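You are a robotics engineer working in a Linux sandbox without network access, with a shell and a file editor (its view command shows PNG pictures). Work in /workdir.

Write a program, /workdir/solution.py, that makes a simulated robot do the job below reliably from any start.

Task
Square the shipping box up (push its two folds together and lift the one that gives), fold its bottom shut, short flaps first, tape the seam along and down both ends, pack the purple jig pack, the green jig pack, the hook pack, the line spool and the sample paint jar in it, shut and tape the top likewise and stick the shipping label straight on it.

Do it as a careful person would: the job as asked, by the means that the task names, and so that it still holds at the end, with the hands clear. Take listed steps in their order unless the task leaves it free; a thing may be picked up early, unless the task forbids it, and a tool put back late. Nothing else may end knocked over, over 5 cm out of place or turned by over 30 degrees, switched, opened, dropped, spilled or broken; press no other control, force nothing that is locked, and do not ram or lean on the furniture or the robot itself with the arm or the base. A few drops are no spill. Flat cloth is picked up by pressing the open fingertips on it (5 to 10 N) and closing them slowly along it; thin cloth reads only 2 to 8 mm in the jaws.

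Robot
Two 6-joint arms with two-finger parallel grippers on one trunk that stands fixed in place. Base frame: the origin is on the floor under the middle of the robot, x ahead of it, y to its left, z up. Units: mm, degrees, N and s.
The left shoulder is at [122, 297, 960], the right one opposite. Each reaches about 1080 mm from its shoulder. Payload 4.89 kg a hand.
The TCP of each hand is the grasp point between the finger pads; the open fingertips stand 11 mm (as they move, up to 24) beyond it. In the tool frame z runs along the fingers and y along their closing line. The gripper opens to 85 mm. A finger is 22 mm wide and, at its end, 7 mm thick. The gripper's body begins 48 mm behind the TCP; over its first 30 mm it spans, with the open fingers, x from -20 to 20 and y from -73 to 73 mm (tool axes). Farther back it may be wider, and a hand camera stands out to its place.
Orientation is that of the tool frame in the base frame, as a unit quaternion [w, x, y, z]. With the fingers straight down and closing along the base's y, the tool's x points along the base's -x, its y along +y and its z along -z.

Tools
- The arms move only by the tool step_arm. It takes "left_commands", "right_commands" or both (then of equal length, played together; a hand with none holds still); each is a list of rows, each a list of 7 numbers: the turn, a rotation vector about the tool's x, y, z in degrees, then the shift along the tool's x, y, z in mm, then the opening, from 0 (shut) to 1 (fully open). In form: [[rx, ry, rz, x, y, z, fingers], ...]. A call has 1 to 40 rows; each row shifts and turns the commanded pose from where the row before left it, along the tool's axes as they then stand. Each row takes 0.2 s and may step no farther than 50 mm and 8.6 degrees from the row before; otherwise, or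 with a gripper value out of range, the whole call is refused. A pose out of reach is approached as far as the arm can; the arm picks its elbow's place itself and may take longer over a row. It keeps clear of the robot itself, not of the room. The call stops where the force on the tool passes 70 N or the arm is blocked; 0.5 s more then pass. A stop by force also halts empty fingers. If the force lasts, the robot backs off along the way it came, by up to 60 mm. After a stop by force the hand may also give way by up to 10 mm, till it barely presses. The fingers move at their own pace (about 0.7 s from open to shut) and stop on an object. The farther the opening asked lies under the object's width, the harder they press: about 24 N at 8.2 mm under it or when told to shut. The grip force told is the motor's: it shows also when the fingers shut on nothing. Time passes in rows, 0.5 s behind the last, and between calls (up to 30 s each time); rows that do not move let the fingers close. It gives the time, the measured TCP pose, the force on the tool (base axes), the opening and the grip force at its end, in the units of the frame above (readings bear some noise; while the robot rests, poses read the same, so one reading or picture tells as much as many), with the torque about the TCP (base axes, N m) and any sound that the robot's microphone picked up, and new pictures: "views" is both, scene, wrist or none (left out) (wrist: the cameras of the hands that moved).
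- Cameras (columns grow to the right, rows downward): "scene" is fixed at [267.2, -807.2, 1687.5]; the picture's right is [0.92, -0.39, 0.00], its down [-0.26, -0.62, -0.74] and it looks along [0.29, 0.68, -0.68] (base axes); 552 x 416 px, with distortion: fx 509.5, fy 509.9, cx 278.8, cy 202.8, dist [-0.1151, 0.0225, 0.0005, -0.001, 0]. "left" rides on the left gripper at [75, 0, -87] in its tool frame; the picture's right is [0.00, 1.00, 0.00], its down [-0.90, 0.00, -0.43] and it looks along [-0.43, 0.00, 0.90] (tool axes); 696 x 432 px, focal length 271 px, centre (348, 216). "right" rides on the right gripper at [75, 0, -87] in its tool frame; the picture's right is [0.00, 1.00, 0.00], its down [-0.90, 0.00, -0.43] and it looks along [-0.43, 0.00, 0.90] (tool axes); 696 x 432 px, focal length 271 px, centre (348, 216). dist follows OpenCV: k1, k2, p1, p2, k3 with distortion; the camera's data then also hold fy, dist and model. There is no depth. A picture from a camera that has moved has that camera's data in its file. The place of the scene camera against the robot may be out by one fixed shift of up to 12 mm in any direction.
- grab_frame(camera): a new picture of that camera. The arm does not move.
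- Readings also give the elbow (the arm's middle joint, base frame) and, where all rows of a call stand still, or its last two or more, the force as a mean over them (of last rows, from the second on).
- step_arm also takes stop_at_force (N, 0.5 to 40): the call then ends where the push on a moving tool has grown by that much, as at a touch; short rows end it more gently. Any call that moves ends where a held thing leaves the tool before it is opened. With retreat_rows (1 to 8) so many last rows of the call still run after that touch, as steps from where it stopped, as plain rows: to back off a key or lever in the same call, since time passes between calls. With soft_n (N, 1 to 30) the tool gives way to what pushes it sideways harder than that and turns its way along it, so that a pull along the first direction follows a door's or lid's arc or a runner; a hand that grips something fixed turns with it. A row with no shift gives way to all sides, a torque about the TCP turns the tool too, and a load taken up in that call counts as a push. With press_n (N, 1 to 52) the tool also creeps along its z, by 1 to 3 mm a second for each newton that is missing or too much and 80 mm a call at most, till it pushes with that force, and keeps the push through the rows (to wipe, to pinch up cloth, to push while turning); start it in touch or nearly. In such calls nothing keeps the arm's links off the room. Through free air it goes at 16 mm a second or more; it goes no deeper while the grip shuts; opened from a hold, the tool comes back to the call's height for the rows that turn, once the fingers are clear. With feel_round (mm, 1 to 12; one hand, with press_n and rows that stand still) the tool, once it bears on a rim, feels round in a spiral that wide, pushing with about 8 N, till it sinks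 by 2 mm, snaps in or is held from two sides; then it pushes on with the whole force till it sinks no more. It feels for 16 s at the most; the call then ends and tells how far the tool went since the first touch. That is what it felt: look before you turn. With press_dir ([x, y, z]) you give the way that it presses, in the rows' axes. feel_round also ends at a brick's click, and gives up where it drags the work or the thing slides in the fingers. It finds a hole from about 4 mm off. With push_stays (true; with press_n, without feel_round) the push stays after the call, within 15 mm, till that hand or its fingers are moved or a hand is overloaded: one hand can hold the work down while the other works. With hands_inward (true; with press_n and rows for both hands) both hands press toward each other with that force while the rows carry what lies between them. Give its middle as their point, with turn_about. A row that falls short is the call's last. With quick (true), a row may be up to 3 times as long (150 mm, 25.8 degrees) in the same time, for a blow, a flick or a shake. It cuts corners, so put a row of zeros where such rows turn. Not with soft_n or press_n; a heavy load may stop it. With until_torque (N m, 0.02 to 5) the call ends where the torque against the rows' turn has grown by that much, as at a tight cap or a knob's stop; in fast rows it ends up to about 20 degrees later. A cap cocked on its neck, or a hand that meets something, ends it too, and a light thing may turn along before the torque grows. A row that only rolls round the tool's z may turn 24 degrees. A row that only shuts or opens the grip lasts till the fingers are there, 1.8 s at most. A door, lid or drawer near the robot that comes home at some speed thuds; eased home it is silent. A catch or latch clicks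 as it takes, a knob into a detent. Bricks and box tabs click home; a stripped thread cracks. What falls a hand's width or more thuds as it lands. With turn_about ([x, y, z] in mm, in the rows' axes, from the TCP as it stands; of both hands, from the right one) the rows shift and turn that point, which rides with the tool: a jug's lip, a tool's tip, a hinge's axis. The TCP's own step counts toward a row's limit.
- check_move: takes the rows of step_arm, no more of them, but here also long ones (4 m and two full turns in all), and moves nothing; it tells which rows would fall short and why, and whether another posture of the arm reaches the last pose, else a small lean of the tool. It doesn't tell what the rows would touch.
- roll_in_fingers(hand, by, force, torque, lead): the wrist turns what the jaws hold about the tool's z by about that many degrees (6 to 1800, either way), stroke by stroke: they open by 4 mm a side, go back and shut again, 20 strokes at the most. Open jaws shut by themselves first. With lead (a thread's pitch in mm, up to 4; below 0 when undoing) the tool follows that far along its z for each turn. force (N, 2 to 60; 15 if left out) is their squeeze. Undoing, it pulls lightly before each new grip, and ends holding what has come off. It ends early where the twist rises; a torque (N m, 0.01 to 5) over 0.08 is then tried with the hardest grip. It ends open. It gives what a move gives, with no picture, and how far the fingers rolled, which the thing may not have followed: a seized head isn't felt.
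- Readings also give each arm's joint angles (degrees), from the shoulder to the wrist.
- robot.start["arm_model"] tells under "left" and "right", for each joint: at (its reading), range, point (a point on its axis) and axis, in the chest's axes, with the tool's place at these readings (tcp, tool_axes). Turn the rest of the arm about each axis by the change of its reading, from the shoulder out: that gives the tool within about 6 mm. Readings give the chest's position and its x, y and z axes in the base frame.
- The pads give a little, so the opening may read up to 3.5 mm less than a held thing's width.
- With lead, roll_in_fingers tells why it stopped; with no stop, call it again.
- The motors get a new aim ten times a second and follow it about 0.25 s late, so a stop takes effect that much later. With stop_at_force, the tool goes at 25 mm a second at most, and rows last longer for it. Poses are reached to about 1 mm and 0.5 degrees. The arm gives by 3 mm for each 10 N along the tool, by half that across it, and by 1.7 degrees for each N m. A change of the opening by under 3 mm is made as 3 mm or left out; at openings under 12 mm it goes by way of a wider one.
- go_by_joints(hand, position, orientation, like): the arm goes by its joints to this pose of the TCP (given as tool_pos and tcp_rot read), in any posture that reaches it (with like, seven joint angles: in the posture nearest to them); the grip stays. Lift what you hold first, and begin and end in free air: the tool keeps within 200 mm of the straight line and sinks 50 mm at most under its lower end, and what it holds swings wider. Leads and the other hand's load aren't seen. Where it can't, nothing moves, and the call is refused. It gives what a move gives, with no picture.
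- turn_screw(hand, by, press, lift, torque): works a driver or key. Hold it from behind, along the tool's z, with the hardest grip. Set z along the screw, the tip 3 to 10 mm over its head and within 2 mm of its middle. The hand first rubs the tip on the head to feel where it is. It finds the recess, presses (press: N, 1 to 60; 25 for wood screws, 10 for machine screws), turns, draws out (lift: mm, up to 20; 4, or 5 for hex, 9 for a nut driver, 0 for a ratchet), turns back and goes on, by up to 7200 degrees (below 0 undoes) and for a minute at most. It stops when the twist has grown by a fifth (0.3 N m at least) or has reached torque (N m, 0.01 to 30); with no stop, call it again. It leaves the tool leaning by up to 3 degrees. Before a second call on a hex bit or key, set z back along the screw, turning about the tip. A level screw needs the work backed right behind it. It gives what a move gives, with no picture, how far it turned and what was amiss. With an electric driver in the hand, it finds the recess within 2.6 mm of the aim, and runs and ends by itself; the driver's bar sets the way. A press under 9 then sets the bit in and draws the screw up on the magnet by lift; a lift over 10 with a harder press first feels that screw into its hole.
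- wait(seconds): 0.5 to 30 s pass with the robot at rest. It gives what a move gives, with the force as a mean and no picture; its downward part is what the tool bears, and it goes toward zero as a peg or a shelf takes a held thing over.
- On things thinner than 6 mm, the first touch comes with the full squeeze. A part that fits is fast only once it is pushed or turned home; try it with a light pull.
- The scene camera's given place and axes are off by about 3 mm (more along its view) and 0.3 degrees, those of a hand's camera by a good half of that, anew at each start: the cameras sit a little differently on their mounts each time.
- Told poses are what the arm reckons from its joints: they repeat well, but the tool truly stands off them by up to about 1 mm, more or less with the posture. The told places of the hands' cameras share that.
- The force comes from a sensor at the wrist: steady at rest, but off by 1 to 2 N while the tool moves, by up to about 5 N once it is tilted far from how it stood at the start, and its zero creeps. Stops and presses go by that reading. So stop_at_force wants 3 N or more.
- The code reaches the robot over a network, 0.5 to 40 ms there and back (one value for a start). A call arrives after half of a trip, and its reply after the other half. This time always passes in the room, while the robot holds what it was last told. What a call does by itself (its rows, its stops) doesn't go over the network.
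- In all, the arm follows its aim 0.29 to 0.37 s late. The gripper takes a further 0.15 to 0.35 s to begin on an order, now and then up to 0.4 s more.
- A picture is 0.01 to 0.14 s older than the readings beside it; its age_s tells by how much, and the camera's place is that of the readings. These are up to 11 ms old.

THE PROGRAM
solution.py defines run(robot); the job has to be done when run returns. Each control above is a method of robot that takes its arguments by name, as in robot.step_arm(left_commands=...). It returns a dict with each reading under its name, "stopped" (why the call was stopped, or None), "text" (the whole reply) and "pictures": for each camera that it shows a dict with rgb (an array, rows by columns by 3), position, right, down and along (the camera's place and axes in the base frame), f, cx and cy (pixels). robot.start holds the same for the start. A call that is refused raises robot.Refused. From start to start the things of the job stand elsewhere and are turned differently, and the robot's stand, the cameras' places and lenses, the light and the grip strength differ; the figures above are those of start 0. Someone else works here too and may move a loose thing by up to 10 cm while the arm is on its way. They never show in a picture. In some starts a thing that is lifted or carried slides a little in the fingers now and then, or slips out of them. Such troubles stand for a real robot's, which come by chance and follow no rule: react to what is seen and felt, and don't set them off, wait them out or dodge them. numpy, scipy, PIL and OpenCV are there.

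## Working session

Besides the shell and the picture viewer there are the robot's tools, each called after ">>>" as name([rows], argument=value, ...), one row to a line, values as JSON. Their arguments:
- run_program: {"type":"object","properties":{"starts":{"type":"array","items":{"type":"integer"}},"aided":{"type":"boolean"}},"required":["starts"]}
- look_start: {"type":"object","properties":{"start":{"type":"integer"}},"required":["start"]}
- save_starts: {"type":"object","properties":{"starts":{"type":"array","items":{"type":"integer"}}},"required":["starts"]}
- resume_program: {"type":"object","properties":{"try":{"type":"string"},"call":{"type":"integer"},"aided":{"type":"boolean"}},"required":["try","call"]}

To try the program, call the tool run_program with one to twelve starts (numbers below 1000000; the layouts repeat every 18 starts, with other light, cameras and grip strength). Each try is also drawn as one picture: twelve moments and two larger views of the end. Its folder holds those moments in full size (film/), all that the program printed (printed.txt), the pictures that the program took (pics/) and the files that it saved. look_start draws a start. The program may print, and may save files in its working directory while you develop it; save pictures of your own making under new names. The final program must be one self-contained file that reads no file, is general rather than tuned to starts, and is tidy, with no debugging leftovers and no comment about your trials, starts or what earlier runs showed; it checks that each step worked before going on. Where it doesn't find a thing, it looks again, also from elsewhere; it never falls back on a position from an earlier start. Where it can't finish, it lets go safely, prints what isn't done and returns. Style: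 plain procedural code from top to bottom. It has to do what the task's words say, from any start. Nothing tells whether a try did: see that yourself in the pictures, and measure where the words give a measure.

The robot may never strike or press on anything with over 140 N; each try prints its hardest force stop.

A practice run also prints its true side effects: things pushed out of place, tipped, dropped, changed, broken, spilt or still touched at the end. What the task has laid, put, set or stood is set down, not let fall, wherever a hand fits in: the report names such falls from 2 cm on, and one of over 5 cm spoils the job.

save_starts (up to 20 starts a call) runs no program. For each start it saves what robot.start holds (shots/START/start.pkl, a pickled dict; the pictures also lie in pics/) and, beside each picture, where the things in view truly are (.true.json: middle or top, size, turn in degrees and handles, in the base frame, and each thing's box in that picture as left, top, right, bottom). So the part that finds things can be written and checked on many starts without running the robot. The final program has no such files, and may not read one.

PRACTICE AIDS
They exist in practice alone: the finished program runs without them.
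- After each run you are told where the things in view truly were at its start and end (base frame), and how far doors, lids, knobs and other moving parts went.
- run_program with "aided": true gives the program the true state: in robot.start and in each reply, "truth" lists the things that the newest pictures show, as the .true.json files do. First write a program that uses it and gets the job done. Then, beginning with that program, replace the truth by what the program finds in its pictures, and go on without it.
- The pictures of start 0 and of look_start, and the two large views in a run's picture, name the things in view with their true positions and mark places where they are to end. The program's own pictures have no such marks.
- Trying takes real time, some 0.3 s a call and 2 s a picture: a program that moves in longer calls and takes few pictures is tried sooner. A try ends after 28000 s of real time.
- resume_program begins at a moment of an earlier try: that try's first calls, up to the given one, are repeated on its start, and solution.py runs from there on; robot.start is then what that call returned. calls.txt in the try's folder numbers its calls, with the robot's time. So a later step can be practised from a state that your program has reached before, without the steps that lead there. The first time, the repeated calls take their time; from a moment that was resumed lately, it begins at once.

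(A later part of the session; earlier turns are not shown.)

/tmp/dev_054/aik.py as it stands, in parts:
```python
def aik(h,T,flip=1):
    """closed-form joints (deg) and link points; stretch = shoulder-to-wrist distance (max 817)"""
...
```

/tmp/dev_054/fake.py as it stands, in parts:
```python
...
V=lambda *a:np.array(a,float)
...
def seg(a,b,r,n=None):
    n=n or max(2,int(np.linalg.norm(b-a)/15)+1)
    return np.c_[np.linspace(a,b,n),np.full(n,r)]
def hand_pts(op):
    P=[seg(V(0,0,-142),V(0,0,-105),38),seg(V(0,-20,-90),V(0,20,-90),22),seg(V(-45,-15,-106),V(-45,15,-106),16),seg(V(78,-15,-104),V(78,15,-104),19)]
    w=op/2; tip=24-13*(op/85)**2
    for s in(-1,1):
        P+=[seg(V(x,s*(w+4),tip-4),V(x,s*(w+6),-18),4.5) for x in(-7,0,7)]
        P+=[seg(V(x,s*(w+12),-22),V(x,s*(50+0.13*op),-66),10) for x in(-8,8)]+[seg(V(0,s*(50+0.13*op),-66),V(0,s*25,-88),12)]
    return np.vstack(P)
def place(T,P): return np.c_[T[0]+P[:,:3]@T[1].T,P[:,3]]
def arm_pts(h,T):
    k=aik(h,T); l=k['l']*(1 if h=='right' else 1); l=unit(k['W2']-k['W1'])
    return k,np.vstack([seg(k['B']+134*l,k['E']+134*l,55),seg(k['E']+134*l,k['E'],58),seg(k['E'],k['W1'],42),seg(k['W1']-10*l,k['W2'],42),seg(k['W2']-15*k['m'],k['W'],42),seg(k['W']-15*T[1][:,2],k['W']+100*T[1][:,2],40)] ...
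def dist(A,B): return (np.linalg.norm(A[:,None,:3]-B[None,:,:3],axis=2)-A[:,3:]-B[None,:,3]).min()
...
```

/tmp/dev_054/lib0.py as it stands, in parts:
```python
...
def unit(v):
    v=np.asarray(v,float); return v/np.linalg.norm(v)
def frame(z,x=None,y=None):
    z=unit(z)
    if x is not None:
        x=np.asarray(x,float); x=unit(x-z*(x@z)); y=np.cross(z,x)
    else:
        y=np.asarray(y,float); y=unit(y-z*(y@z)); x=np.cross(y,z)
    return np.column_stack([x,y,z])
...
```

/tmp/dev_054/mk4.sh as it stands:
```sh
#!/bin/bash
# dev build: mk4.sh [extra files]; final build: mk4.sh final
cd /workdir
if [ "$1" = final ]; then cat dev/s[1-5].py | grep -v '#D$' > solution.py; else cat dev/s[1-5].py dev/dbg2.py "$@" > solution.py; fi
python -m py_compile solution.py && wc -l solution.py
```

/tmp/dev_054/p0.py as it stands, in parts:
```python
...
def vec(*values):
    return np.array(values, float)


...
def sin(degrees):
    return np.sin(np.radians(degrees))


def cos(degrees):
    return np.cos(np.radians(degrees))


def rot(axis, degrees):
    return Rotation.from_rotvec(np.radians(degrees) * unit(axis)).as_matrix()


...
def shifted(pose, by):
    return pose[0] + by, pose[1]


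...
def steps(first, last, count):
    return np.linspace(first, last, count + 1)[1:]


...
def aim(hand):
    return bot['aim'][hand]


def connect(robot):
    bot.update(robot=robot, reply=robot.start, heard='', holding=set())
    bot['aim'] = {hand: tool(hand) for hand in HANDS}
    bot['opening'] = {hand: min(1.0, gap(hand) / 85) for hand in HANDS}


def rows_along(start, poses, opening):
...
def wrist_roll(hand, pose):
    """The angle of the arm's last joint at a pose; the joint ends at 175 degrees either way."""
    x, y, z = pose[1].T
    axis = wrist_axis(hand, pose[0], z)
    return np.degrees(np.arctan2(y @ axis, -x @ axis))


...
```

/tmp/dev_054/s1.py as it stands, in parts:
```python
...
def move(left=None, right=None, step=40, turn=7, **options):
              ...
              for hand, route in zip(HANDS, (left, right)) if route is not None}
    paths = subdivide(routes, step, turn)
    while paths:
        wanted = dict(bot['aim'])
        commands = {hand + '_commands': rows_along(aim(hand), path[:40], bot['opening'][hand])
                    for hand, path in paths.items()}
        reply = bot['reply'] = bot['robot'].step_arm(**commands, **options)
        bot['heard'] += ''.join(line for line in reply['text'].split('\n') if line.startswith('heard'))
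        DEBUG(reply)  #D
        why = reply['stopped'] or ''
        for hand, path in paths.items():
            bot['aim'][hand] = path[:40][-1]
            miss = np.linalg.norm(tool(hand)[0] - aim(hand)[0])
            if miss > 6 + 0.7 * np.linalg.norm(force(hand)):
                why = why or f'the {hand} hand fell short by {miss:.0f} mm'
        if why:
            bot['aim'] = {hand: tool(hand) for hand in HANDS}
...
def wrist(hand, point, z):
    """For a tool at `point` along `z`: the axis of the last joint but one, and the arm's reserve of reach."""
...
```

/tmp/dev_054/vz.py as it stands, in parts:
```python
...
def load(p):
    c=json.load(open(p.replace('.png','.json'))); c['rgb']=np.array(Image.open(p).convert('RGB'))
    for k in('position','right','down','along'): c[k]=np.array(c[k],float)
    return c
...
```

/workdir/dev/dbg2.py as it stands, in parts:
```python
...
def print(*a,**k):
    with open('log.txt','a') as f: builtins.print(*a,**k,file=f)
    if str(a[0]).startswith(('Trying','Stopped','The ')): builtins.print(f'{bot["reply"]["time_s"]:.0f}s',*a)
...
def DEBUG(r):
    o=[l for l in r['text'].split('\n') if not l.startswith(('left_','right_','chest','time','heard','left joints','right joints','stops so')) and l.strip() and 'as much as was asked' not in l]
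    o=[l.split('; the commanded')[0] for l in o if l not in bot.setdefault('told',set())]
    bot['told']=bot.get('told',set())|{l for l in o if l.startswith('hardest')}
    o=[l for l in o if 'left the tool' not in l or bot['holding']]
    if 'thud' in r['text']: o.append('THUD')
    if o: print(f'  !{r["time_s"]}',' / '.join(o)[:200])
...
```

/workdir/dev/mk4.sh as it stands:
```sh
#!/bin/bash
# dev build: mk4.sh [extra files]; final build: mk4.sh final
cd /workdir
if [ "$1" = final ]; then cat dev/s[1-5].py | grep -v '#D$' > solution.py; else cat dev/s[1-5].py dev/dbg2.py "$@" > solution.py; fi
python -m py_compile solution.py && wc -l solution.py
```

```bash
cd /workdir; cat dev/sim2.py; cat dev/fake.py; cat dev/aik.py; ls runs | tail -12; tail -30 runs/058_start4/log.txt; tail -12 runs/058_start4/calls.txt | cut -c1-260
```

```text
import sys,re
exec(open('/workdir/dev/fake.py').read())
src=''.join(open(f'/workdir/dev/s{i}.py').read() for i in range(1,6))
src=src.replace("(force('left') - force('right')) @ fold[1][:, 1] < 6","False").replace("(force('left') - force('right')) @ box[1][:, 1] < 8","False")
exec(src)
LAY=pickle.load(open('/workdir/dev/layouts.pkl','rb'))
def plate(a,b,c):
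    u,v=b-a,c-a; return (a+(u+v)/2,np.column_stack([unit(u),unit(v),unit(np.cross(u,v))])),V(np.linalg.norm(u)/2,np.linalg.norm(v)/2,2)
def standing(box,h,short=0,long=0,hollow=False):
    top=shifted(box,h*Z); W=lambda p:top[0]+top[1]@p
    o=[((box[0]+V(0,0,h/2-2),box[1]),V(124,94,h/2-2))]
    if hollow: o=[(within(box,(V(s*122,0,h/2),np.eye(3))),V(2,94,h/2)) for s in(1,-1)]+[(within(box,(V(0,s*92,h/2),np.eye(3))),V(124,2,h/2)) for s in(1,-1)]
    for s in(1,-1):
        o.append(plate(*[W(on_flap(s*X,short,r_,al,0)) for r_,al in((0,-88),(0,88),(86,-88))]))
        o.append(plate(*[W(on_flap(s*Y,long,r_,al,0)) for r_,al in((0,-120),(0,120),(90,-120))]))
    return o
def lying(th):
    up=184*V(0,-cos(th),sin(th)); a=LYING[0]+V(-136,4,3); L=272*X; b=a-244*Y
    return [plate(a,a+L,a+up),plate(b,b+L,b+up),plate(a+up,a+up+L,b+up)]
def gunpts():
    P=[seg(V(-153,-16,0),V(-45,-16,0),14)]+[seg(V(39+36*np.cos(a),9+36*np.sin(a),-8),V(39+36*np.cos(a),9+36*np.sin(a),8),18) for a in np.arange(0,6.28,0.5)]+[seg(V(90,-30,w),V(142.5,-51.5,w),11) for w in(-18,0,18)]+[seg(V(90,0,w),V(131,-25,w),6) for w in(-22,0,22)]
    P=np.vstack(P); P[:,:3]+=V(-39,-9,29)
    return place(relative(GUN_GRIP,(V(0,0,0),np.eye(3))),P)
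LOG=DEBUG=SEEN=KEEP=lambda *a,**k:None
lab=lambda tag:tb(tag)
class Mask:
    def __getitem__(s,k): return np.ones(20,bool)
def look(hand): r.t+=0.3; return {'tape':np.ones((5,5),bool)}
def spot_box(*a): return True
def project(view,p): return np.zeros((len(p),2),np.float32)
def match(view,shape,guess,*a): return 0.9,guess
def spot_flat_box(view,guess=None,span=0):
    x,y,a=L['flat']; f=on_table(x,y,a); return shifted(f,f[1]@(-210*Y))
def spot_gun(view):
    x,y,a=L['gun']; g=on_table(x,y,a); return shifted(g,g[1]@vec(39,9,0))
def spot_good(view,name):
    k=[k for k in L if k in name][0]; return on_table(*L[k]),np.ptp(GOODS[name][2][0][0],axis=0)
def spot_label(view): x,y,a=L['label']; return on_table(x,y,a+90)
def blobs(view,c,z): return [known['box'][0]]
def heard(s): return 9
def press(hand,way,n,free,k): nudge(hand,way*2); return 2
def pinch(hand,what,least=2,most=8):
    grip(**{hand:(least+most)/170})
    if 'gun' in what: r.extra['right']=gunpts()
    r.carry=what
_f=fingers
def fingers(**o):
    _f(**o)
    for h in o: r.extra.pop(h,None)
def HUB(t): tb('hub '+t)
def loose():
    return [(shifted(on_table(*L['label'][:2],L['label'][2]+90),36*Z),V(66,50,36)),((V(1040,170,900),rot(Y,25)),V(2,200,170))]
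def tb(tag,*a):
    J=S['job']; W=WORKPLACE; h=184 if J<3 else 95
    ob={'open':lambda:lying(40),'gripped':lambda:[],'stands':lambda:standing(STANDING,184),'folding':lambda:standing(STANDING,184,100),'creased':lambda:standing(STANDING,184,81),
     'taken':lambda:[],'pre':lambda:standing(W,h,90),'held':lambda:standing(W,h,90),'gripA':lambda:standing(W,h,90,80),'flat':lambda:standing(W,h,90,90),'squeeze':lambda:[],'over':lambda:standing(W,95,0,0,True)}
    if tag in ob: r.obst=ob[tag]()+loose()
    S['tag']=tag
def SKIP(n):
    S['job']=n; S['tag']=''; S['t'].append(round(r.t))
    if n==5: r.obst=standing(WORKPLACE,95)+loose()
    if n==7: r.obst=standing(WORKPLACE,95,90,90)
    return False
LIM=dict(goods=6,DL=3,DR=3,aa=50,ah=30,hh=15,q5=15,q3=5,q6=3,q4=5,tab=-3,ob=8,self=-18,body=20)
class F2(Fake):
    def state(s):
        d,k=Fake.state(s)
        if S['job']<4:
            G=[(shifted(on_table(*L[n]),z/2*Z),V(a/2,b/2,z/2)) for n,(a,b,z) in dict(purple=(95,50,28),green=(95,50,28),hook=(70,42,24),spool=(50,50,24),jar=(46,46,55)).items()]
            for h in s.T:
                P=place(s.T[h],np.vstack([hand_pts(s.op[h])]+([s.extra[h]] if h in s.extra else []))); d['goods'+h[0]]=min(boxdist(P,*g) for g in G)
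        return d,k
    def step_arm(s,**k):
        n0=len(s.log); rep=Fake.step_arm(s,**k); f=sys._getframe(1)
        while f.f_code.co_name in('move','go','travel','nudge','grip','park','both','<lambda>','find','press'): f=f.f_back
        where=f'{S["job"]}:{f.f_code.co_name}:{src.splitlines()[f.f_lineno-1].strip()[:50]}'
        for n in s.log[-1]:
            v=min(d[n] for d in s.log[n0:] if n in d)
            if v<LIM.get(n,LIM.get(n[:-1])): BAD.setdefault(where,{}).setdefault(n,{}); BAD[where][n][s.num]=min(BAD[where][n].get(s.num,999),round(v))
        return rep
BAD={}
for num in (list(map(int,sys.argv[1:])) or range(18)):
    r=F2(num,False); r.num=num; L=LAY[num]; S={'t':[]}; known.clear(); r.obst=loose(); run(r); print(num,S['t'],round(r.t),r.n)
for w,d in BAD.items():
    if w.split(":")[1] in("lay","brace_box","crease_short_flaps") or "go('right', [roller" in w: d={n:v for n,v in d.items() if not n.startswith("ob")}
    if not d: continue
    print(w)
    for n,v in d.items(): print('     ',n,v if len(v)<7 else f'{len(v)}x min {min(v.values())}@{min(v,key=v.get)} max {max(v.values())}')
"""offline fake robot: integrates rows, reports reach / clearances"""
import pickle, numpy as np
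from scipy.spatial.transform import Rotation
V=lambda *a:np.array(a,float)
X,Y,Z=np.eye(3); unit=lambda v:v/np.linalg.norm(v)
exec(open('/workdir/dev/aik.py').read())
def seg(a,b,r,n=None):
    n=n or max(2,int(np.linalg.norm(b-a)/15)+1)
    return np.c_[np.linspace(a,b,n),np.full(n,r)]
def hand_pts(op):
    P=[seg(V(0,0,-142),V(0,0,-105),38),seg(V(0,-20,-90),V(0,20,-90),22),seg(V(-45,-15,-106),V(-45,15,-106),16),seg(V(78,-15,-104),V(78,15,-104),19)]
    w=op/2; tip=24-13*(op/85)**2
    for s in(-1,1):
        P+=[seg(V(x,s*(w+4),tip-4),V(x,s*(w+6),-18),4.5) for x in(-7,0,7)]
        P+=[seg(V(x,s*(w+12),-22),V(x,s*(50+0.13*op),-66),10) for x in(-8,8)]+[seg(V(0,s*(50+0.13*op),-66),V(0,s*25,-88),12)]
    return np.vstack(P)
def place(T,P): return np.c_[T[0]+P[:,:3]@T[1].T,P[:,3]]
def arm_pts(h,T):
    k=aik(h,T); l=k['l']*(1 if h=='right' else 1); l=unit(k['W2']-k['W1'])
    return k,np.vstack([seg(k['B']+134*l,k['E']+134*l,55),seg(k['E']+134*l,k['E'],58),seg(k['E'],k['W1'],42),seg(k['W1']-10*l,k['W2'],42),seg(k['W2']-15*k['m'],k['W'],42),seg(k['W']-15*T[1][:,2],k['W']+100*T[1][:,2],40)])
def dist(A,B): return (np.linalg.norm(A[:,None,:3]-B[None,:,:3],axis=2)-A[:,3:]-B[None,:,3]).min()
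def boxdist(P,T,half):
    q=np.abs((P[:,:3]-T[0])@T[1])-half; return (np.linalg.norm(np.maximum(q,0),axis=1)+np.minimum(q.max(1),0)-P[:,3]).min()
class Fake:
    class Refused(Exception): pass
    def __init__(s,n=0,verbose=True):
        s.start=pickle.load(open(f'/workdir/shots/{n}/start.pkl','rb')); s.T={}; s.op={'left':85,'right':85}; s.t=0; s.n=0; s.verbose=verbose; s.extra={}; s.obst=[]; s.fast=[]; s.log=[]
        for h in('left','right'):
            w,x,y,z=s.start[h+'_tcp_rot']; s.T[h]=(V(*s.start[h+'_tool_pos']),Rotation.from_quat([x,y,z,w]).as_matrix())
    def state(s):
        k={};A={};H={}
        for h in s.T:
            k[h],A[h]=arm_pts(h,s.T[h]); P=hand_pts(s.op[h])
            if h in s.extra: P=np.vstack([P,s.extra[h]])
            H[h]=place(s.T[h],P)
        d=dict(DL=817-k['left']['D'],DR=817-k['right']['D'],aa=dist(A['left'],A['right']),ah=min(dist(A['left'],H['right']),dist(H['left'],A['right'])),hh=dist(H['left'],H['right']))
        for h in s.T:
            q=k[h]['q']; d['q5'+h[0]]=min(q[4],180-q[4]); d['q3'+h[0]]=158-q[2]; d['q6'+h[0]]=175-abs(q[5]); d['q4'+h[0]]=min(q[3]+66,273-q[3])
            P=np.vstack([A[h],H[h]]); d['tab'+h[0]]=boxdist(P,(V(1000,0,720),np.eye(3)),V(405,900,20))
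            d['self'+h[0]]=dist(A[h][:-22],H[h])
            P2=np.vstack([A[h][-28:],H[h]]); d['body'+h[0]]=min(boxdist(P2,(V(0,0,380),np.eye(3)),V(200,250,380)),boxdist(P2,(V(0,0,600),np.eye(3)),V(150,250,500)))
            if s.obst:
                d['ob'+h[0]]=min(boxdist(P[np.linalg.norm(P[:,:3]-s.T[h][0],axis=1)>(0 if h in s.fast else 62)],T,half) for T,half in s.obst)
        return d,k
    def reply(s,stopped=None):
        r=dict(time_s=round(s.t,1),stopped=stopped,text='',pictures={})
        for h,(p,R) in s.T.items():
            q=Rotation.from_matrix(R).as_quat(); r.update({h+'_tool_pos':list(p),h+'_tcp_rot':[q[3],*q[:3]],h+'_contact_force':[0,0,0],h+'_torque':[0,0,0],h+'_opening':s.op[h],h+'_grip_force':0})
        return r
    def step_arm(s,left_commands=None,right_commands=None,**o):
        C={h:c for h,c in(('left',left_commands),('right',right_commands)) if c}; worst={}
        for i in range(len(next(iter(C.values())))):
            for h,c in C.items():
                r=np.array(c[i]); assert np.linalg.norm(r[:3])<=8.6 and np.linalg.norm(r[3:6])<=50,r
                p,R=s.T[h]; s.T[h]=(p+R@r[3:6],R@Rotation.from_rotvec(np.radians(r[:3])).as_matrix()); s.op[h]=85*r[6]
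            s.fast=[h for h,c in C.items() if np.linalg.norm(c[i][3:6])>26 or np.linalg.norm(c[i][:3])>5.5]
            d,k=s.state(); s.t+=0.2; s.log.append(d)
            for n,v in d.items(): worst[n]=min(worst.get(n,1e9),v)
        s.t+=0.5; s.n+=1
        lim=dict(DL=15,DR=15,aa=70,ah=50,hh=25,q5=20,q3=10,q6=10,q4=10,tab=0,ob=12,self=-15,body=30)
        w=' '.join(f'{n}={v:.0f}' for n,v in worst.items() if v<lim.get(n,lim.get(n[:-1],15)))
        if s.verbose and (w or s.verbose>1): print(f"   call {s.n} {'+'.join(h[0] for h in C)} {w}  q6 {k['left']['q'][5]:.0f},{k['right']['q'][5]:.0f}")
        return s.reply()
    def wait(s,seconds): s.t+=seconds; return s.reply()
    def grab_frame(s,camera): return s.reply()
def aik(h,T,flip=1):
    """closed-form joints (deg) and link points; stretch = shoulder-to-wrist distance (max 817)"""
    s=1 if h=='right' else -1; B=V(60,-420*s,960); p,R=T; z=R[:,2]; W=p-242*z; d=W-B
    phi=np.arctan2(d[1],d[0])-np.arcsin(np.clip(s*134/np.hypot(d[0],d[1]),-1,1))
    r=V(np.cos(phi),np.sin(phi),0); l=V(-r[1],r[0],0); m=flip*unit(np.cross(z,l))
    w=W-100*m-B; a,b=w@r,w[2]; D=np.hypot(a,b); Dc=min(D,816.9)
    q3=np.pi-np.arccos(np.clip((425**2+392**2-Dc**2)/(2*425*392),-1,1))
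    q2=np.arctan2(a,b)-np.arctan2(392*np.sin(q3),425+392*np.cos(q3))
    el=np.arctan2(m[2],m@r); q4=np.degrees(q2+q3+el); q4=(q4+76)%360-76
    q5=flip*np.degrees(np.arccos(np.clip(s*z@l,-1,1)))
    q6=s*np.degrees(np.arctan2(R[:,1]@m,-R[:,0]@m))
    E=B+425*(r*np.sin(q2)+Z*np.cos(q2)); W1=B+a*r+b*Z
    return dict(q=np.r_[s*np.degrees(phi),np.degrees(q2),np.degrees(q3),q4,q5,q6],D=D,W=W,W1=W1,W2=W-100*m,E=E,l=l*s,B=B,m=m)
052_start0
053_start0
054_start0
055_start11
055_start14
055_start4
055_start9
056_start14
056_start4
057_start14
058_start14
058_start4
over t=354 l[-1,0,2]o58 r[0,-2,0]o59 fw[729, 37, 787] bB:90 th:88 fB:90 in[749, 126, 748]y168 lB:90
== 4 t=358.9 
[box inside 0.67 [743. 127.] -13 err [-6.  1.] -0.5]
[ping label 0.74 [840. 455.] 4 err [ 0. -1.] -0.2]
0.75 0.51 0.44 [e jig pack 0.75 [725. 533.] -43 err [-0.  1.] -0.4]
0.71 0.31 0.71 0.40 [e jig pack 0.71 [725. 531.] -43 err [-0. -1.] -0.4]
purple jig pack (33, -18) level 36 [-0.  1.  1.] gap 48.8
0.81 0.47 0.37 [n jig pack 0.81 [722. 402.] 179 err [-2. -0.] -0.4]
0.61 0.33 [n jig pack 0.61 [724. 403.] 179 err [-0.  1.] 0.3]
green jig pack (-33, -18) level 36 [1. 1. 0.] gap 49.2
0.79 0.52 0.56 [hook pack 0.79 [ 744. -148.] -1 err [-2.  0.] 0.1]
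0.75 0.40 0.36 [hook pack 0.75 [ 744. -148.] 179 err [-2. -0.] -0.3]
hook pack (33, -18) level 59 [1. 0. 1.] gap 41.2
0.79 0.46 [line spool 0.79 [ 702. -285.] 45 err [-3. -0.] -64.7]
0.84 0.34 [line spool 0.84 [ 702. -285.] -85 err [-3.  0.] -14.9]
line spool (-33, -18) level 70 [-1. -0.  1.] gap 54.0
0.65 0.46 [ paint jar 0.65 [867. 626.] -76 err [3. 1.] 20.6]
0.61 [ paint jar 0.61 [865. 625.] 142 err [1. 0.] 58.6]
sample paint jar (33, 52) level 63 [ 1.  1. -0.] gap 47.6
packed t=522 l[0,1,0]o85 r[0,0,0]o85 fw[729, 37, 787] th:88 fB:90 in[749, 126, 748]y168
== 5 t=522.4 
[box inside 0.65 [743. 127.] -13 err [-6.  1.] -0.5]
pre t=533 l[-1,0,0]o85 r[-4,-3,-1]o0 
mid t=537 l[0,-1,3]o85 r[-4,-1,4]o0 fw[730, 37, 787] bB:90 th:88 in[748, 127, 748]y169 lT:69 rB:90 rT:84
short t=539 l[0,-1,5]o86 r[-4,-3,0]o0 fw[730, 37, 787] bB:90 th:88 in[748, 127, 748]y169 lT:90 rB:90 rT:89
  !543.1 stopped in row 11 (right hand): the arm was blocked (arm near the robot's body)
Stopped, as stopped in row 11 (right hand): the arm was blocked (arm near the robot's body); the commanded pose is now the measured one. Not done: shutting the top, taping the top, labelling.
stopped t=543 l[0,0,4]o86 r[-6,-6,-2]o43 fw[730, 37, 787] bB:90 th:88 fB:90 in[748, 127, 748]y169 lB:90 lT:88 rT:88
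  !545.2 right hand out of reach, approached as far as the arm can: row 1 (row 1: the arm would meet the robot's body; short by 16.0 mm and 0.0 degrees)
The hands could not be drawn back, as the left hand fell short by 54 mm.
248 526.9 s grab_frame
249 530.6 s step_arm
250 532.7 s step_arm
251 537.3 s step_arm
252 537.3 s grab_frame
253 539.0 s step_arm
254 539.0 s grab_frame
255 540.4 s step_arm
256 543.1 s step_arm
257 543.1 s grab_frame
258 544.3 s step_arm
259 545.2 s step_arm
```

```bash
cd /workdir; cat runs/058_start4/log.txt | cut -c1-220 | head -120; python - <<'E'
import pickle
for s in range(18):
    st=pickle.load(open(f'shots/{s}/start.pkl','rb'))
    print(s, st['chest position'], [round(v,2) for v in st['chest axes'][0]], st['right_elbow'], st['arm_model']['right']['joints'][0] if isinstance(st['arm_model']['right'],dict) and 'joints' in st['arm_model']['right'] else list(st['arm_model']['right'])[:3])
E
```

```text
== 0 t=0.0 
[ipping box 0.48 [821. 241.] -0 err [-3.  1.] -0.1]
squeezed t=17 l[-1,8,10]o0 r[1,-12,1]o0 
lifted t=21 l[0,-5,11]o0 r[1,0,-1]o0 
open t=28 l[-1,1,12]o0 r[0,-4,1]o0 
open t=30 l[0,2,11]o0 r[0,-3,1]o0 
Trying again, as the left hand missed the short flap.
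[ipping box 0.45 [771. 189.] 4 err [-3.  3.] 1.3]
squeezed t=58 l[-5,33,4]o0 r[4,-32,2]o0 
lifted t=62 l[0,7,3]o0 r[1,-7,-1]o0 
open t=68 l[0,1,2]o0 r[0,-6,0]o0 
open t=71 l[-1,2,3]o0 r[0,-4,0]o0 
gripped t=90 l[0,1,1]o4 r[-6,-8,-2]o4 fw[769, 164, 742] th:40 in[730, 164, 834]y-90
both t=119 l[0,2,2]o4 r[-7,-7,-2]o4 
down t=124 l[-1,2,5]o4 r[1,0,9]o4 
stands t=128 l[0,1,-1]o34 r[0,-1,-1]o34 fw[668, 173, 876] th:90 in[760, 173, 916]y-90
== 1 t=127.8 
folding t=131 l[0,0,1]o0 r[0,-1,0]o0 
creased t=148 l[0,1,1]o0 r[1,0,0]o0 fw[667, 172, 876] th:90 in[759, 172, 916]y-90 lB:81 rB:81
[box inside 0.62 [759. 172.] -91 err [-0. -0.] -0.8]
taken t=158 l[0,0,0]o4 r[1,0,0]o0 
[box inside 0.49 [739. 128.] -10 err [-0. -1.] -0.1]
held t=170 l[0,1,2]o85 r[0,-1,0]o0 fw[723, 38, 876] th:88 in[739, 129, 916]y-10 lB:91 rB:91
gripA t=178 l[-1,1,1]o85 r[-7,-6,-3]o4 
A t=182 l[0,0,2]o85 r[-7,-6,0]o4 fw[723, 38, 876] th:88 fB:74 in[739, 128, 916]y-10 lB:92 rB:92
B t=190 l[-3,4,5]o46 r[-5,-9,-2]o4 fw[722, 33, 876] bB:69 th:88 fB:74 in[740, 123, 916]y-12 lB:89 rB:89
8.7@0.0 13.8@4.2 17.7@6.5 flat t=198 l[-2,3,18]o48 r[-6,-7,-3]o8 fw[722, 29, 876] bB:90 th:88 fB:90 in[740, 119, 916]y-12 lB:90 rB:90
== 2 t=201.0 
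[d tape gun 0.63 [ 963. -178.] 3]
[d tape gun 0.48 [ 966. -180.] 4 err [-1. -3.] 0.9]
hub taken 287,131 n17689 gap 22.8
[box inside 0.52 [741. 118.] -12 err [ 1. -1.] 0.2]
hub far 288,130 n17258 gap 22.8
4.4@0.0 8.1@5.1 rips 1 [ 5. -0. -2.]
8.6@0.0 rips 2 [ 5. -1. -2.]
3.8@0.0 8.1@2.1 rips 2 [ 1. -0.  8.]
  !248.1 stopped in row 2 (left hand): the held thing left the tool
14.8@0.0 18.9@2.2 brace t=255 l[-3,0,20]o46 r[0,-4,5]o23 
7.8@0.0 rips 7 [-1. -2.  7.]
4.6@0.0 7.6@3.4 rips 2 [-8. -3. -0.]
cut heard: snap
taped t=284 l[-3,1,21]o47 r[-4,-5,-4]o22 fw[722, 32, 876] bB:90 th:88 fB:90 in[741, 122, 916]y-12 lB:90 rB:90
  !285.4 stopped in row 2 (left hand): the held thing left the tool
hub back 290,127 n18949 gap 22.4
[d tape gun 0.51 [ 969. -190.] -4 err [-1. -2.] 1.6]
[box inside 0.68 [742. 121.] -12 err [ 1. -1.] 0.4]
tape shares [0.55, 1.0, 0.8]
== 3 t=319.9 
squeeze t=329 l[2,11,4]o60 r[-8,-19,-1]o60 
turned t=334 l[1,11,1]o60 r[-2,-13,0]o60 
squeeze t=345 l[2,13,4]o59 r[-7,-19,2]o61 
turned t=349 l[-1,13,2]o60 r[2,-15,-1]o61 
over t=354 l[-1,0,2]o58 r[0,-2,0]o59 fw[729, 37, 787] bB:90 th:88 fB:90 in[749, 126, 748]y168 lB:90
== 4 t=358.9 
[box inside 0.67 [743. 127.] -13 err [-6.  1.] -0.5]
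[ping label 0.74 [840. 455.] 4 err [ 0. -1.] -0.2]
0.75 0.51 0.44 [e jig pack 0.75 [725. 533.] -43 err [-0.  1.] -0.4]
0.71 0.31 0.71 0.40 [e jig pack 0.71 [725. 531.] -43 err [-0. -1.] -0.4]
purple jig pack (33, -18) level 36 [-0.  1.  1.] gap 48.8
0.81 0.47 0.37 [n jig pack 0.81 [722. 402.] 179 err [-2. -0.] -0.4]
0.61 0.33 [n jig pack 0.61 [724. 403.] 179 err [-0.  1.] 0.3]
green jig pack (-33, -18) level 36 [1. 1. 0.] gap 49.2
0.79 0.52 0.56 [hook pack 0.79 [ 744. -148.] -1 err [-2.  0.] 0.1]
0.75 0.40 0.36 [hook pack 0.75 [ 744. -148.] 179 err [-2. -0.] -0.3]
hook pack (33, -18) level 59 [1. 0. 1.] gap 41.2
0.79 0.46 [line spool 0.79 [ 702. -285.] 45 err [-3. -0.] -64.7]
0.84 0.34 [line spool 0.84 [ 702. -285.] -85 err [-3.  0.] -14.9]
line spool (-33, -18) level 70 [-1. -0.  1.] gap 54.0
0.65 0.46 [ paint jar 0.65 [867. 626.] -76 err [3. 1.] 20.6]
0.61 [ paint jar 0.61 [865. 625.] 142 err [1. 0.] 58.6]
sample paint jar (33, 52) level 63 [ 1.  1. -0.] gap 47.6
packed t=522 l[0,1,0]o85 r[0,0,0]o85 fw[729, 37, 787] th:88 fB:90 in[749, 126, 748]y168
== 5 t=522.4 
[box inside 0.65 [743. 127.] -13 err [-6.  1.] -0.5]
pre t=533 l[-1,0,0]o85 r[-4,-3,-1]o0 
mid t=537 l[0,-1,3]o85 r[-4,-1,4]o0 fw[730, 37, 787] bB:90 th:88 in[748, 127, 748]y169 lT:69 rB:90 rT:84
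short t=539 l[0,-1,5]o86 r[-4,-3,0]o0 fw[730, 37, 787] bB:90 th:88 in[748, 127, 748]y169 lT:90 rB:90 rT:89
  !543.1 stopped in row 11 (right hand): the arm was blocked (arm near the robot's body)
Stopped, as stopped in row 11 (right hand): the arm was blocked (arm near the robot's body); the commanded pose is now the measured one. Not done: shutting the top, taping the top, labelling.
stopped t=543 l[0,0,4]o86 r[-6,-6,-2]o43 fw[730, 37, 787] bB:90 th:88 fB:90 in[748, 127, 748]y169 lB:90 lT:88 rT:88
  !545.2 right hand out of reach, approached as far as the arm can: row 1 (row 1: the arm would meet the robot's body; short by 16.0 mm and 0.0 degrees)
The hands could not be drawn back, as the left hand fell short by 54 mm.
0 [-0.1, -0.2, 959.9] [1.0, 0.0, 0.0] [193.0, -338.1, 1355.0] ['at', 'range', 'point']
1 [-0.1, -0.2, 959.8] [1.0, 0.0, 0.0] [157.8, -342.1, 1365.9] ['at', 'range', 'point']
2 [-0.2, -0.0, 960.1] [1.0, 0.0, 0.0] [138.0, -359.1, 1372.9] ['at', 'range', 'point']
3 [-0.1, -0.3, 959.9] [1.0, 0.0, 0.0] [169.0, -361.0, 1367.0] ['at', 'range', 'point']
4 [0.1, 0.1, 959.9] [1.0, 0.0, 0.0] [132.1, -365.0, 1374.9] ['at', 'range', 'point']
5 [-0.1, 0.0, 960.1] [1.0, 0.0, 0.0] [192.0, -339.0, 1356.0] ['at', 'range', 'point']
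6 [-0.1, 0.2, 960.2] [1.0, 0.0, 0.0] [190.1, -343.2, 1356.9] ['at', 'range', 'point']
7 [0.1, 0.1, 960.1] [1.0, 0.0, 0.0] [190.0, -345.7, 1358.0] ['at', 'range', 'point']
8 [0.3, 0.0, 960.0] [1.0, 0.0, 0.0] [159.0, -369.1, 1369.9] ['at', 'range', 'point']
9 [-0.2, 0.0, 960.0] [1.0, 0.0, 0.0] [157.1, -338.1, 1365.0] ['at', 'range', 'point']
10 [0.1, -0.1, 960.0] [1.0, 0.0, 0.0] [190.8, -341.0, 1357.0] ['at', 'range', 'point']
11 [-0.1, 0.1, 960.1] [1.0, 0.0, 0.0] [101.1, -389.9, 1382.0] ['at', 'range', 'point']
12 [0.1, -0.1, 960.1] [1.0, 0.0, 0.0] [178.0, -357.0, 1364.0] ['at', 'range', 'point']
13 [0.1, -0.0, 960.1] [1.0, 0.0, 0.0] [180.0, -355.1, 1363.0] ['at', 'range', 'point']
14 [-0.1, 0.0, 959.9] [1.0, 0.0, 0.0] [192.0, -339.1, 1356.1] ['at', 'range', 'point']
15 [0.2, 0.1, 960.0] [1.0, 0.0, 0.0] [193.2, -342.8, 1356.0] ['at', 'range', 'point']
16 [-0.2, 0.1, 960.0] [1.0, 0.0, 0.0] [172.2, -357.8, 1365.0] ['at', 'range', 'point']
17 [-0.1, 0.1, 959.9] [1.0, 0.0, 0.0] [184.9, -349.1, 1360.0] ['at', 'range', 'point']
```

```bash
cd /workdir; cat > dev/e40.py <<'E'
import re
def run(robot):
    connect(robot)
    first=True
    out=[]
    for yaw in (-13,):
      for pitch in (0.15,-0.3):
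        for roll in (0,75):
            for y in (-50,50,150):
                for z in (830,900,1000):
                    R=rot(Z,yaw)@rot(X,-roll)@frame(vec(1,0,pitch),-Z)
                    goal=(vec(660,y,z),R)
                    a=aim('right'); path=[]
                    rolls=wrist_roll('right',a),wrist_roll('right',goal)
                    for share in steps(0,1,12):
                        point,zz=a[0]+share*(goal[0]-a[0]),unit((1-share)*a[1][:,2]+share*goal[1][:,2])
                        axis,r_=wrist('right',point,zz)[0],rolls[0]+share*(rolls[1]-rolls[0])
                        path.append((point,frame(zz,-cos(r_)*axis-sin(r_)*np.cross(zz,axis))))
                    path+=[shifted(goal,-10*k*X) for k in range(1,27)]
                    t=robot.check_move(right_commands=rows_along(a,path,0.5))['text']
                    if first: builtins.print(t[:900]); first=False
                    print(pitch,roll,y,z,t.replace('\n',' / ')[:400])
E
dev/mk4.sh dev/e40.py
```

```text
1206 solution.py
```

>>> run_program(starts=[4], aided=true)

```text
start 4: the program ran to its end; ended at 0 s after 36 calls; force stops 0; side effects: none; picture: runs/059_start4/film.png
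truly, at the start (base frame, mm): shipping box middle [824.0, 240.0, 742.0], turned -90.0 degrees; jig pack middle [725.0, 532.0, 754.0], turned 137.0 degrees; shipping box inside top [784.0, 240.0, 833.0], turned -90.0 degrees; jig pack middle [724.0, 402.0, 754.0], turned 179.0 degrees; hook pack middle [753.0, -90.0, 752.0], turned -1.0 degrees; line spool middle [705.0, -285.0, 752.0], turned -70.0 degrees; sample paint jar middle [864.0, 625.0, 767.0], turned 83.0 degrees; shipping label middle [840.0, 456.0, 815.0], turned -86.0 degrees; shipping box back bottom flap middle [733.0, 60.0, 752.0], turned to 0.0 degrees (shut 90.0, open 0.0); shipping box right bottom flap middle [737.0, 30.0, 745.0], turned to -0.0 degrees (shut 90.0, open 0.0); shipping box left bottom flap middle [737.0, 270.0, 749.0], turned to 0.0 degrees (shut 90.0, open 0.0)
truly, at the end (base frame, mm): shipping box middle [824.0, 240.0, 742.0], turned -90.0 degrees; jig pack middle [725.0, 532.0, 754.0], turned 137.0 degrees; shipping box inside top [784.0, 240.0, 833.0], turned -90.0 degrees; jig pack middle [724.0, 402.0, 754.0], turned 179.0 degrees; hook pack middle [753.0, -90.0, 752.0], turned -1.0 degrees; line spool middle [705.0, -285.0, 752.0], turned -70.0 degrees; sample paint jar middle [864.0, 625.0, 767.0], turned 83.0 degrees; shipping label middle [840.0, 456.0, 815.0], turned -86.0 degrees; shipping box back bottom flap middle [733.0, 60.0, 752.0], turned to 0.0 degrees (shut 90.0, open 0.0); shipping box right bottom flap middle [737.0, 30.0, 745.0], turned to -0.0 degrees (shut 90.0, open 0.0); shipping box left bottom flap middle [737.0, 270.0, 749.0], turned to 0.0 degrees (shut 90.0, open 0.0)
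truly, parts that move: shipping box back bottom flap turns from 90 (shut) to 0 (open) degrees: 0 at the start, 0 to 0 on the way, 0 at the end; shipping box right bottom flap turns from 90 (shut) to 0 (open) degrees: -0 at the start, -0 to -0 on the way, -0 at the end; shipping box left bottom flap turns from 90 (shut) to 0 (open) degrees: 0 at the start, 0 to 0 on the way, 0 at the end
right hand would fall short: row 18, 19, 20, 21, 22, 23, 24, 25, 26, 27, 28, 29, 30, 31, 32, 33, 34, 35, 36, 37, 38 (row 18: the arm would meet the robot's body; short by 5.0 mm and 0.0 degrees; no clear posture reaches the last pose from here)
```

```bash
cd /workdir; python - <<'E'
import re,sys
exec(open('dev/fake.py').read())
exec(open('dev/s1.py').read().replace('DEBUG(reply)','0'))
for l in open('runs/059_start4/log.txt'):
    p=l.split(); pitch,roll,y,z=float(p[0]),float(p[1]),float(p[2]),float(p[3])
    m=re.search(r'row (\d+): (.*?); short by ([\d.]+)',l)
    if not m: print(p[:4],l[20:100]); continue
    n,s=int(m[1]),float(m[3]); x=660-10*(n-12)+s
    R=rot(Z,-13)@rot(X,-roll)@frame(vec(1,0,pitch),-Z)
    k=aik('right',(vec(x,y,z),R))
    print(p[:4],n,x,m[2][-14:],'W',k['W'].round(),'W2',k['W2'].round(),'W1',k['W1'].round())
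E
```

```text
['0.15', '0', '-50', '830'] 18 605.0 e robot's body W [372.   4. 794.] W2 [390.  19. 697.] W1 [474. -86. 697.]
['0.15', '0', '-50', '900'] 20 589.0 e robot's body W [356.   4. 864.] W2 [374.  19. 767.] W1 [461. -83. 767.]
['0.15', '0', '-50', '1000'] 23 555.0 e robot's body W [322.   4. 964.] W2 [341.  21. 867.] W1 [432. -77. 867.]
['0.15', '0', '50', '830'] 18 611.0 e robot's body W [378. 104. 794.] W2 [397. 124. 698.] W1 [494.  31. 698.]
['0.15', '0', '50', '900'] 19 599.0 e robot's body W [366. 104. 864.] W2 [385. 125. 768.] W1 [483.  33. 768.]
['0.15', '0', '50', '1000'] 22 564.0 e robot's body W [331. 104. 964.] W2 [351. 127. 869.] W1 [453.  40. 869.]
['0.15', '0', '150', '830'] 22 565.0 e robot's body W [332. 204. 794.] W2 [353. 234. 701.] W1 [463. 158. 701.]
['0.15', '0', '150', '900'] 24 552.0 e robot's body W [319. 204. 864.] W2 [340. 236. 772.] W1 [452. 161. 772.]
['0.15', '0', '150', '1000'] 29 499.0 e robot's body W [266. 204. 964.] W2 [289. 243. 875.] W1 [405. 176. 875.]
['0.15', '75', '-50', '830'] 32 464.0 e robot's body W [223. -30. 821.] W2 [227. -25. 721.] W1 [ 328. -113.  721.]
['0.15', '75', '-50', '900'] 35 440.0 e robot's body W [199. -30. 891.] W2 [203. -25. 791.] W1 [ 308. -108.  791.]
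['0.15', '75', '-50', '1000'] ry row is in reach

['0.15', '75', '50', '830'] 33 463.0 e robot's body W [222.  70. 821.] W2 [226.  77. 721.] W1 [338.   3. 721.]
['0.15', '75', '50', '900'] 35 440.0 e robot's body W [199.  70. 891.] W2 [203.  77. 791.] W1 [318.   8. 791.]
['0.15', '75', '50', '1000'] y row is in reach

['0.15', '75', '150', '830'] 33 463.0 e robot's body W [222. 170. 821.] W2 [227. 179. 721.] W1 [345. 116. 721.]
['0.15', '75', '150', '900'] 35 440.0 e robot's body W [199. 170. 891.] W2 [204. 180. 791.] W1 [324. 121. 791.]
['0.15', '75', '150', '1000'] 36 433.0 e robot's body W [192. 170. 991.] W2 [197. 180. 891.] W1 [318. 122. 891.]
['-0.3', '0', '-50', '830'] 31 474.0 e robot's body W [248.   2. 900.] W2 [213. -39. 815.] W1 [ 314. -126.  815.]
['-0.3', '0', '-50', '900'] 37 419.0 e robot's body W [193.   2. 970.] W2 [157. -49. 891.] W1 [ 267. -126.  891.]
['-0.3', '0', '-50', '1000'] 38 404.0 e robot's body W [ 178.    2. 1070.] W2 [142. -52. 994.] W1 [ 254. -126.  994.]
['-0.3', '0', '50', '830'] 31 476.0 e robot's body W [250. 102. 900.] W2 [214.  49. 823.] W1 [325. -26. 823.]
['-0.3', '0', '50', '900'] 32 470.0 e robot's body W [244. 102. 970.] W2 [208.  48. 894.] W1 [320. -26. 894.]
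['-0.3', '0', '50', '1000'] 31 474.0 e robot's body W [ 248.  102. 1070.] W2 [212.  48. 993.] W1 [324. -26. 993.]
['-0.3', '0', '150', '830'] 25 537.0 e robot's body W [311. 202. 900.] W2 [275. 148. 824.] W1 [387.  74. 824.]
['-0.3', '0', '150', '900'] 25 540.0 e robot's body W [314. 202. 970.] W2 [278. 148. 893.] W1 [390.  74. 893.]
['-0.3', '0', '150', '1000'] 23 557.0 e robot's body W [ 331.  202. 1070.] W2 [295. 151. 992.] W1 [405.  74. 992.]
['-0.3', '75', '-50', '830'] 31 481.0  the shoulder) W [270.  68. 848.] W2 [243.  33. 758.] W1 [349. -49. 758.]
['-0.3', '75', '-50', '900'] 31 481.0  the shoulder) W [270.  68. 918.] W2 [243.  33. 828.] W1 [349. -49. 828.]
['-0.3', '75', '-50', '1000'] 31 481.0  the shoulder) W [ 270.   68. 1018.] W2 [243.  33. 928.] W1 [349. -49. 928.]
['-0.3', '75', '50', '830'] 24 552.0  the shoulder) W [341. 168. 848.] W2 [313. 131. 759.] W1 [420.  50. 759.]
['-0.3', '75', '50', '900'] 24 552.0  the shoulder) W [341. 168. 918.] W2 [313. 131. 829.] W1 [420.  50. 829.]
['-0.3', '75', '50', '1000'] 24 552.0  the shoulder) W [ 341.  168. 1018.] W2 [313. 131. 929.] W1 [420.  50. 929.]
['-0.3', '75', '150', '830'] 17 622.0  the shoulder) W [411. 268. 848.] W2 [383. 230. 760.] W1 [489. 149. 760.]
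['-0.3', '75', '150', '900'] 17 622.0  the shoulder) W [411. 268. 918.] W2 [383. 230. 830.] W1 [489. 149. 830.]
['-0.3', '75', '150', '1000'] 17 622.0  the shoulder) W [ 411.  268. 1018.] W2 [383. 230. 930.] W1 [489. 149. 930.]
```

View /workdir/runs/058_start4/film.png

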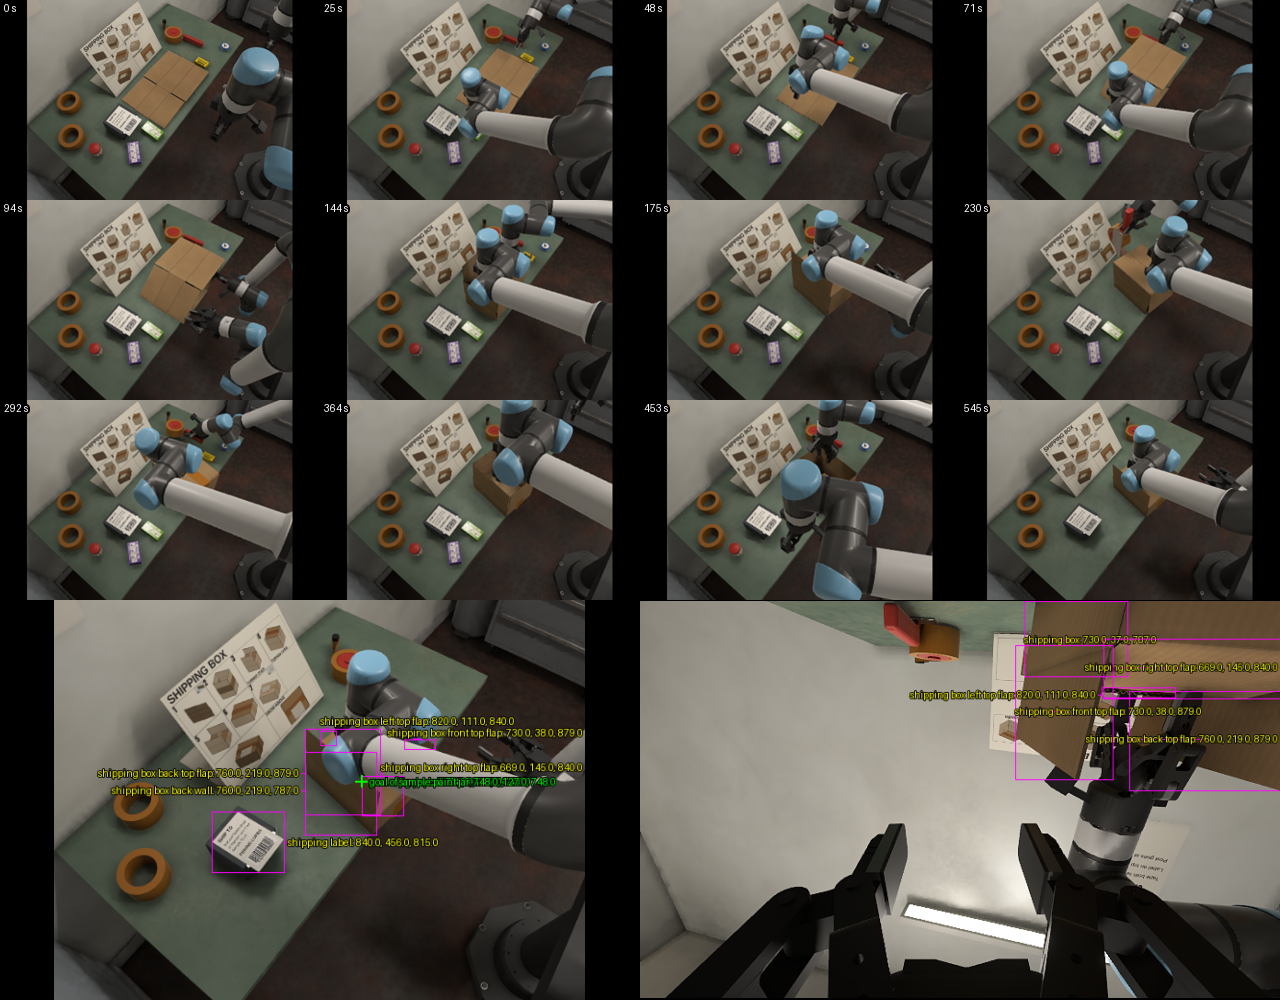

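```bash
cd /workdir; grep -n "gripA\|  !" runs/054_start0/log.txt | cut -c1-220 | head; python - <<'E'
import re,sys
exec(open('dev/fake.py').read())
exec(open('dev/s1.py').read().replace('DEBUG(reply)','0'))
for l in open('runs/059_start4/log.txt'):
    p=l.split(); pitch,roll,y,z=float(p[0]),float(p[1]),float(p[2]),float(p[3])
    m=re.search(r'row (\d+): (.*?); short by ([\d.]+)',l)
    if not m: continue
    n,s=int(m[1]),float(m[3]); x=660-10*(n-12)+s
    R=rot(Z,-13)@rot(X,-roll)@frame(vec(1,0,pitch),-Z); T=(vec(x,y,z),R)
    k,A=arm_pts('right',T)
    cam=place(T,seg(V(78,-15,-104),V(78,15,-104),19)); H=place(T,hand_pts(42))
    fore=seg(k['E'],k['W1'],42,80); l_=unit(k['W2']-k['W1']); w1=seg(k['W1']-10*l_,k['W2'],42)
    print(p[:4],x,m[2][-9:],k['q'].round(),'cam-fore %.0f cam-w1 %.0f hand-fore %.0f self %.0f'%(dist(cam,fore),dist(cam,w1),dist(H,fore),dist(A[:-22],H)))
E
```

```text
['0.15', '0', '-50', '830'] 605.0 ot's body [ 39.  75.  87. 266. 141. -11.] cam-fore 5 cam-w1 8 hand-fore 5 self 6
['0.15', '0', '-50', '900'] 589.0 ot's body [ 40.  66.  94. 264. 142. -11.] cam-fore 3 cam-w1 5 hand-fore 3 self 3
['0.15', '0', '-50', '1000'] 555.0 ot's body [ 43.  52. 102. 259. 145. -12.] cam-fore -3 cam-w1 -0 hand-fore -3 self -3
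['0.15', '0', '50', '830'] 611.0 ot's body [ 46.  80.  68. 254. 148. -14.] cam-fore -10 cam-w1 -8 hand-fore -10 self -10
['0.15', '0', '50', '900'] 599.0 ot's body [ 47.  72.  75. 253. 149. -14.] cam-fore -12 cam-w1 -10 hand-fore -12 self -12
['0.15', '0', '50', '1000'] 564.0 ot's body [ 50.  59.  83. 250. 151. -16.] cam-fore -18 cam-w1 -15 hand-fore -18 self -18
['0.15', '0', '150', '830'] 565.0 ot's body [ 55.  88.  47. 246. 157. -20.] cam-fore -31 cam-w1 -25 hand-fore -31 self -30
['0.15', '0', '150', '900'] 552.0 ot's body [ 56.  79.  55. 246. 157. -21.] cam-fore -33 cam-w1 -25 hand-fore -33 self -33
['0.15', '0', '150', '1000'] 499.0 ot's body [ 60.  67.  64. 247. 161. -26.] cam-fore -43 cam-w1 -28 hand-fore -43 self -42
['0.15', '75', '-50', '830'] 464.0 ot's body [ 49.  69. 109. 272. 144. -78.] cam-fore -33 cam-w1 13 hand-fore -33 self -32
['0.15', '75', '-50', '900'] 440.0 ot's body [ 52.  59. 116. 269. 146. -78.] cam-fore -33 cam-w1 11 hand-fore -33 self -33
['0.15', '75', '50', '830'] 463.0 ot's body [ 57.  71.  94. 259. 151. -79.] cam-fore -34 cam-w1 11 hand-fore -34 self -33
['0.15', '75', '50', '900'] 440.0 ot's body [ 59.  62. 100. 256. 154. -80.] cam-fore -35 cam-w1 11 hand-fore -35 self -35
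['0.15', '75', '150', '830'] 463.0 ot's body [ 62.  76.  74. 246. 157. -80.] cam-fore -33 cam-w1 13 hand-fore -33 self -33
['0.15', '75', '150', '900'] 440.0 ot's body [ 64.  67.  80. 244. 159. -81.] cam-fore -35 cam-w1 15 hand-fore -35 self -35
['0.15', '75', '150', '1000'] 433.0 ot's body [ 65.  56.  85. 237. 159. -81.] cam-fore -30 cam-w1 16 hand-fore -30 self -30
['-0.3', '0', '-50', '830'] 474.0 ot's body [ 49.  55. 119. 231. 148.  29.] cam-fore 40 cam-w1 36 hand-fore 35 self 34
['-0.3', '0', '-50', '900'] 419.0 ot's body [ 55.  42. 127. 220. 153.  35.] cam-fore 39 cam-w1 36 hand-fore 34 self 30
['-0.3', '0', '-50', '1000'] 404.0 ot's body [ 57.  25. 129. 203. 154.  38.] cam-fore 40 cam-w1 36 hand-fore 32 self 28
['-0.3', '0', '50', '830'] 476.0 ot's body [ 56.  56. 106. 212. 153.  37.] cam-fore 40 cam-w1 36 hand-fore 33 self 29
['-0.3', '0', '50', '900'] 470.0 ot's body [ 57.  47. 109. 205. 154.  38.] cam-fore 40 cam-w1 36 hand-fore 32 self 28
['-0.3', '0', '50', '1000'] 474.0 ot's body [ 56.  35. 109. 194. 154.  37.] cam-fore 40 cam-w1 36 hand-fore 33 self 28
['-0.3', '0', '150', '830'] 537.0 ot's body [ 56.  63.  84. 196. 154.  38.] cam-fore 40 cam-w1 36 hand-fore 32 self 28
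['-0.3', '0', '150', '900'] 540.0 ot's body [ 56.  56.  86. 191. 154.  37.] cam-fore 40 cam-w1 36 hand-fore 33 self 28
['-0.3', '0', '150', '1000'] 557.0 ot's body [ 55.  47.  85. 183. 153.  36.] cam-fore 39 cam-w1 36 hand-fore 34 self 30
['-0.3', '75', '-50', '830'] 481.0 shoulder) [ 52.  65. 103. 231. 170. -50.] cam-fore -50 cam-w1 -15 hand-fore -50 self -50
['-0.3', '75', '-50', '900'] 481.0 shoulder) [ 52.  55. 107. 226. 170. -50.] cam-fore -48 cam-w1 -15 hand-fore -48 self -48
['-0.3', '75', '-50', '1000'] 481.0 shoulder) [ 52.  42. 110. 216. 170. -50.] cam-fore -42 cam-w1 -15 hand-fore -42 self -42
['-0.3', '75', '50', '830'] 552.0 shoulder) [ 53.  71.  80. 214. 171. -49.] cam-fore -41 cam-w1 -16 hand-fore -41 self -41
['-0.3', '75', '50', '900'] 552.0 shoulder) [ 53.  62.  84. 209. 171. -49.] cam-fore -39 cam-w1 -16 hand-fore -39 self -38
['-0.3', '75', '50', '1000'] 552.0 shoulder) [ 53.  52.  87. 201. 171. -49.] cam-fore -34 cam-w1 -16 hand-fore -34 self -33
['-0.3', '75', '150', '830'] 622.0 shoulder) [ 53.  82.  50. 193. 171. -47.] cam-fore -30 cam-w1 -17 hand-fore -30 self -30
['-0.3', '75', '150', '900'] 622.0 shoulder) [ 53.  74.  55. 191. 171. -47.] cam-fore -29 cam-w1 -17 hand-fore -29 self -29
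['-0.3', '75', '150', '1000'] 622.0 shoulder) [ 53.  64.  58. 184. 171. -47.] cam-fore -25 cam-w1 -17 hand-fore -25 self -25grep: runs/054_start0/log.txt: No such file or directory
```

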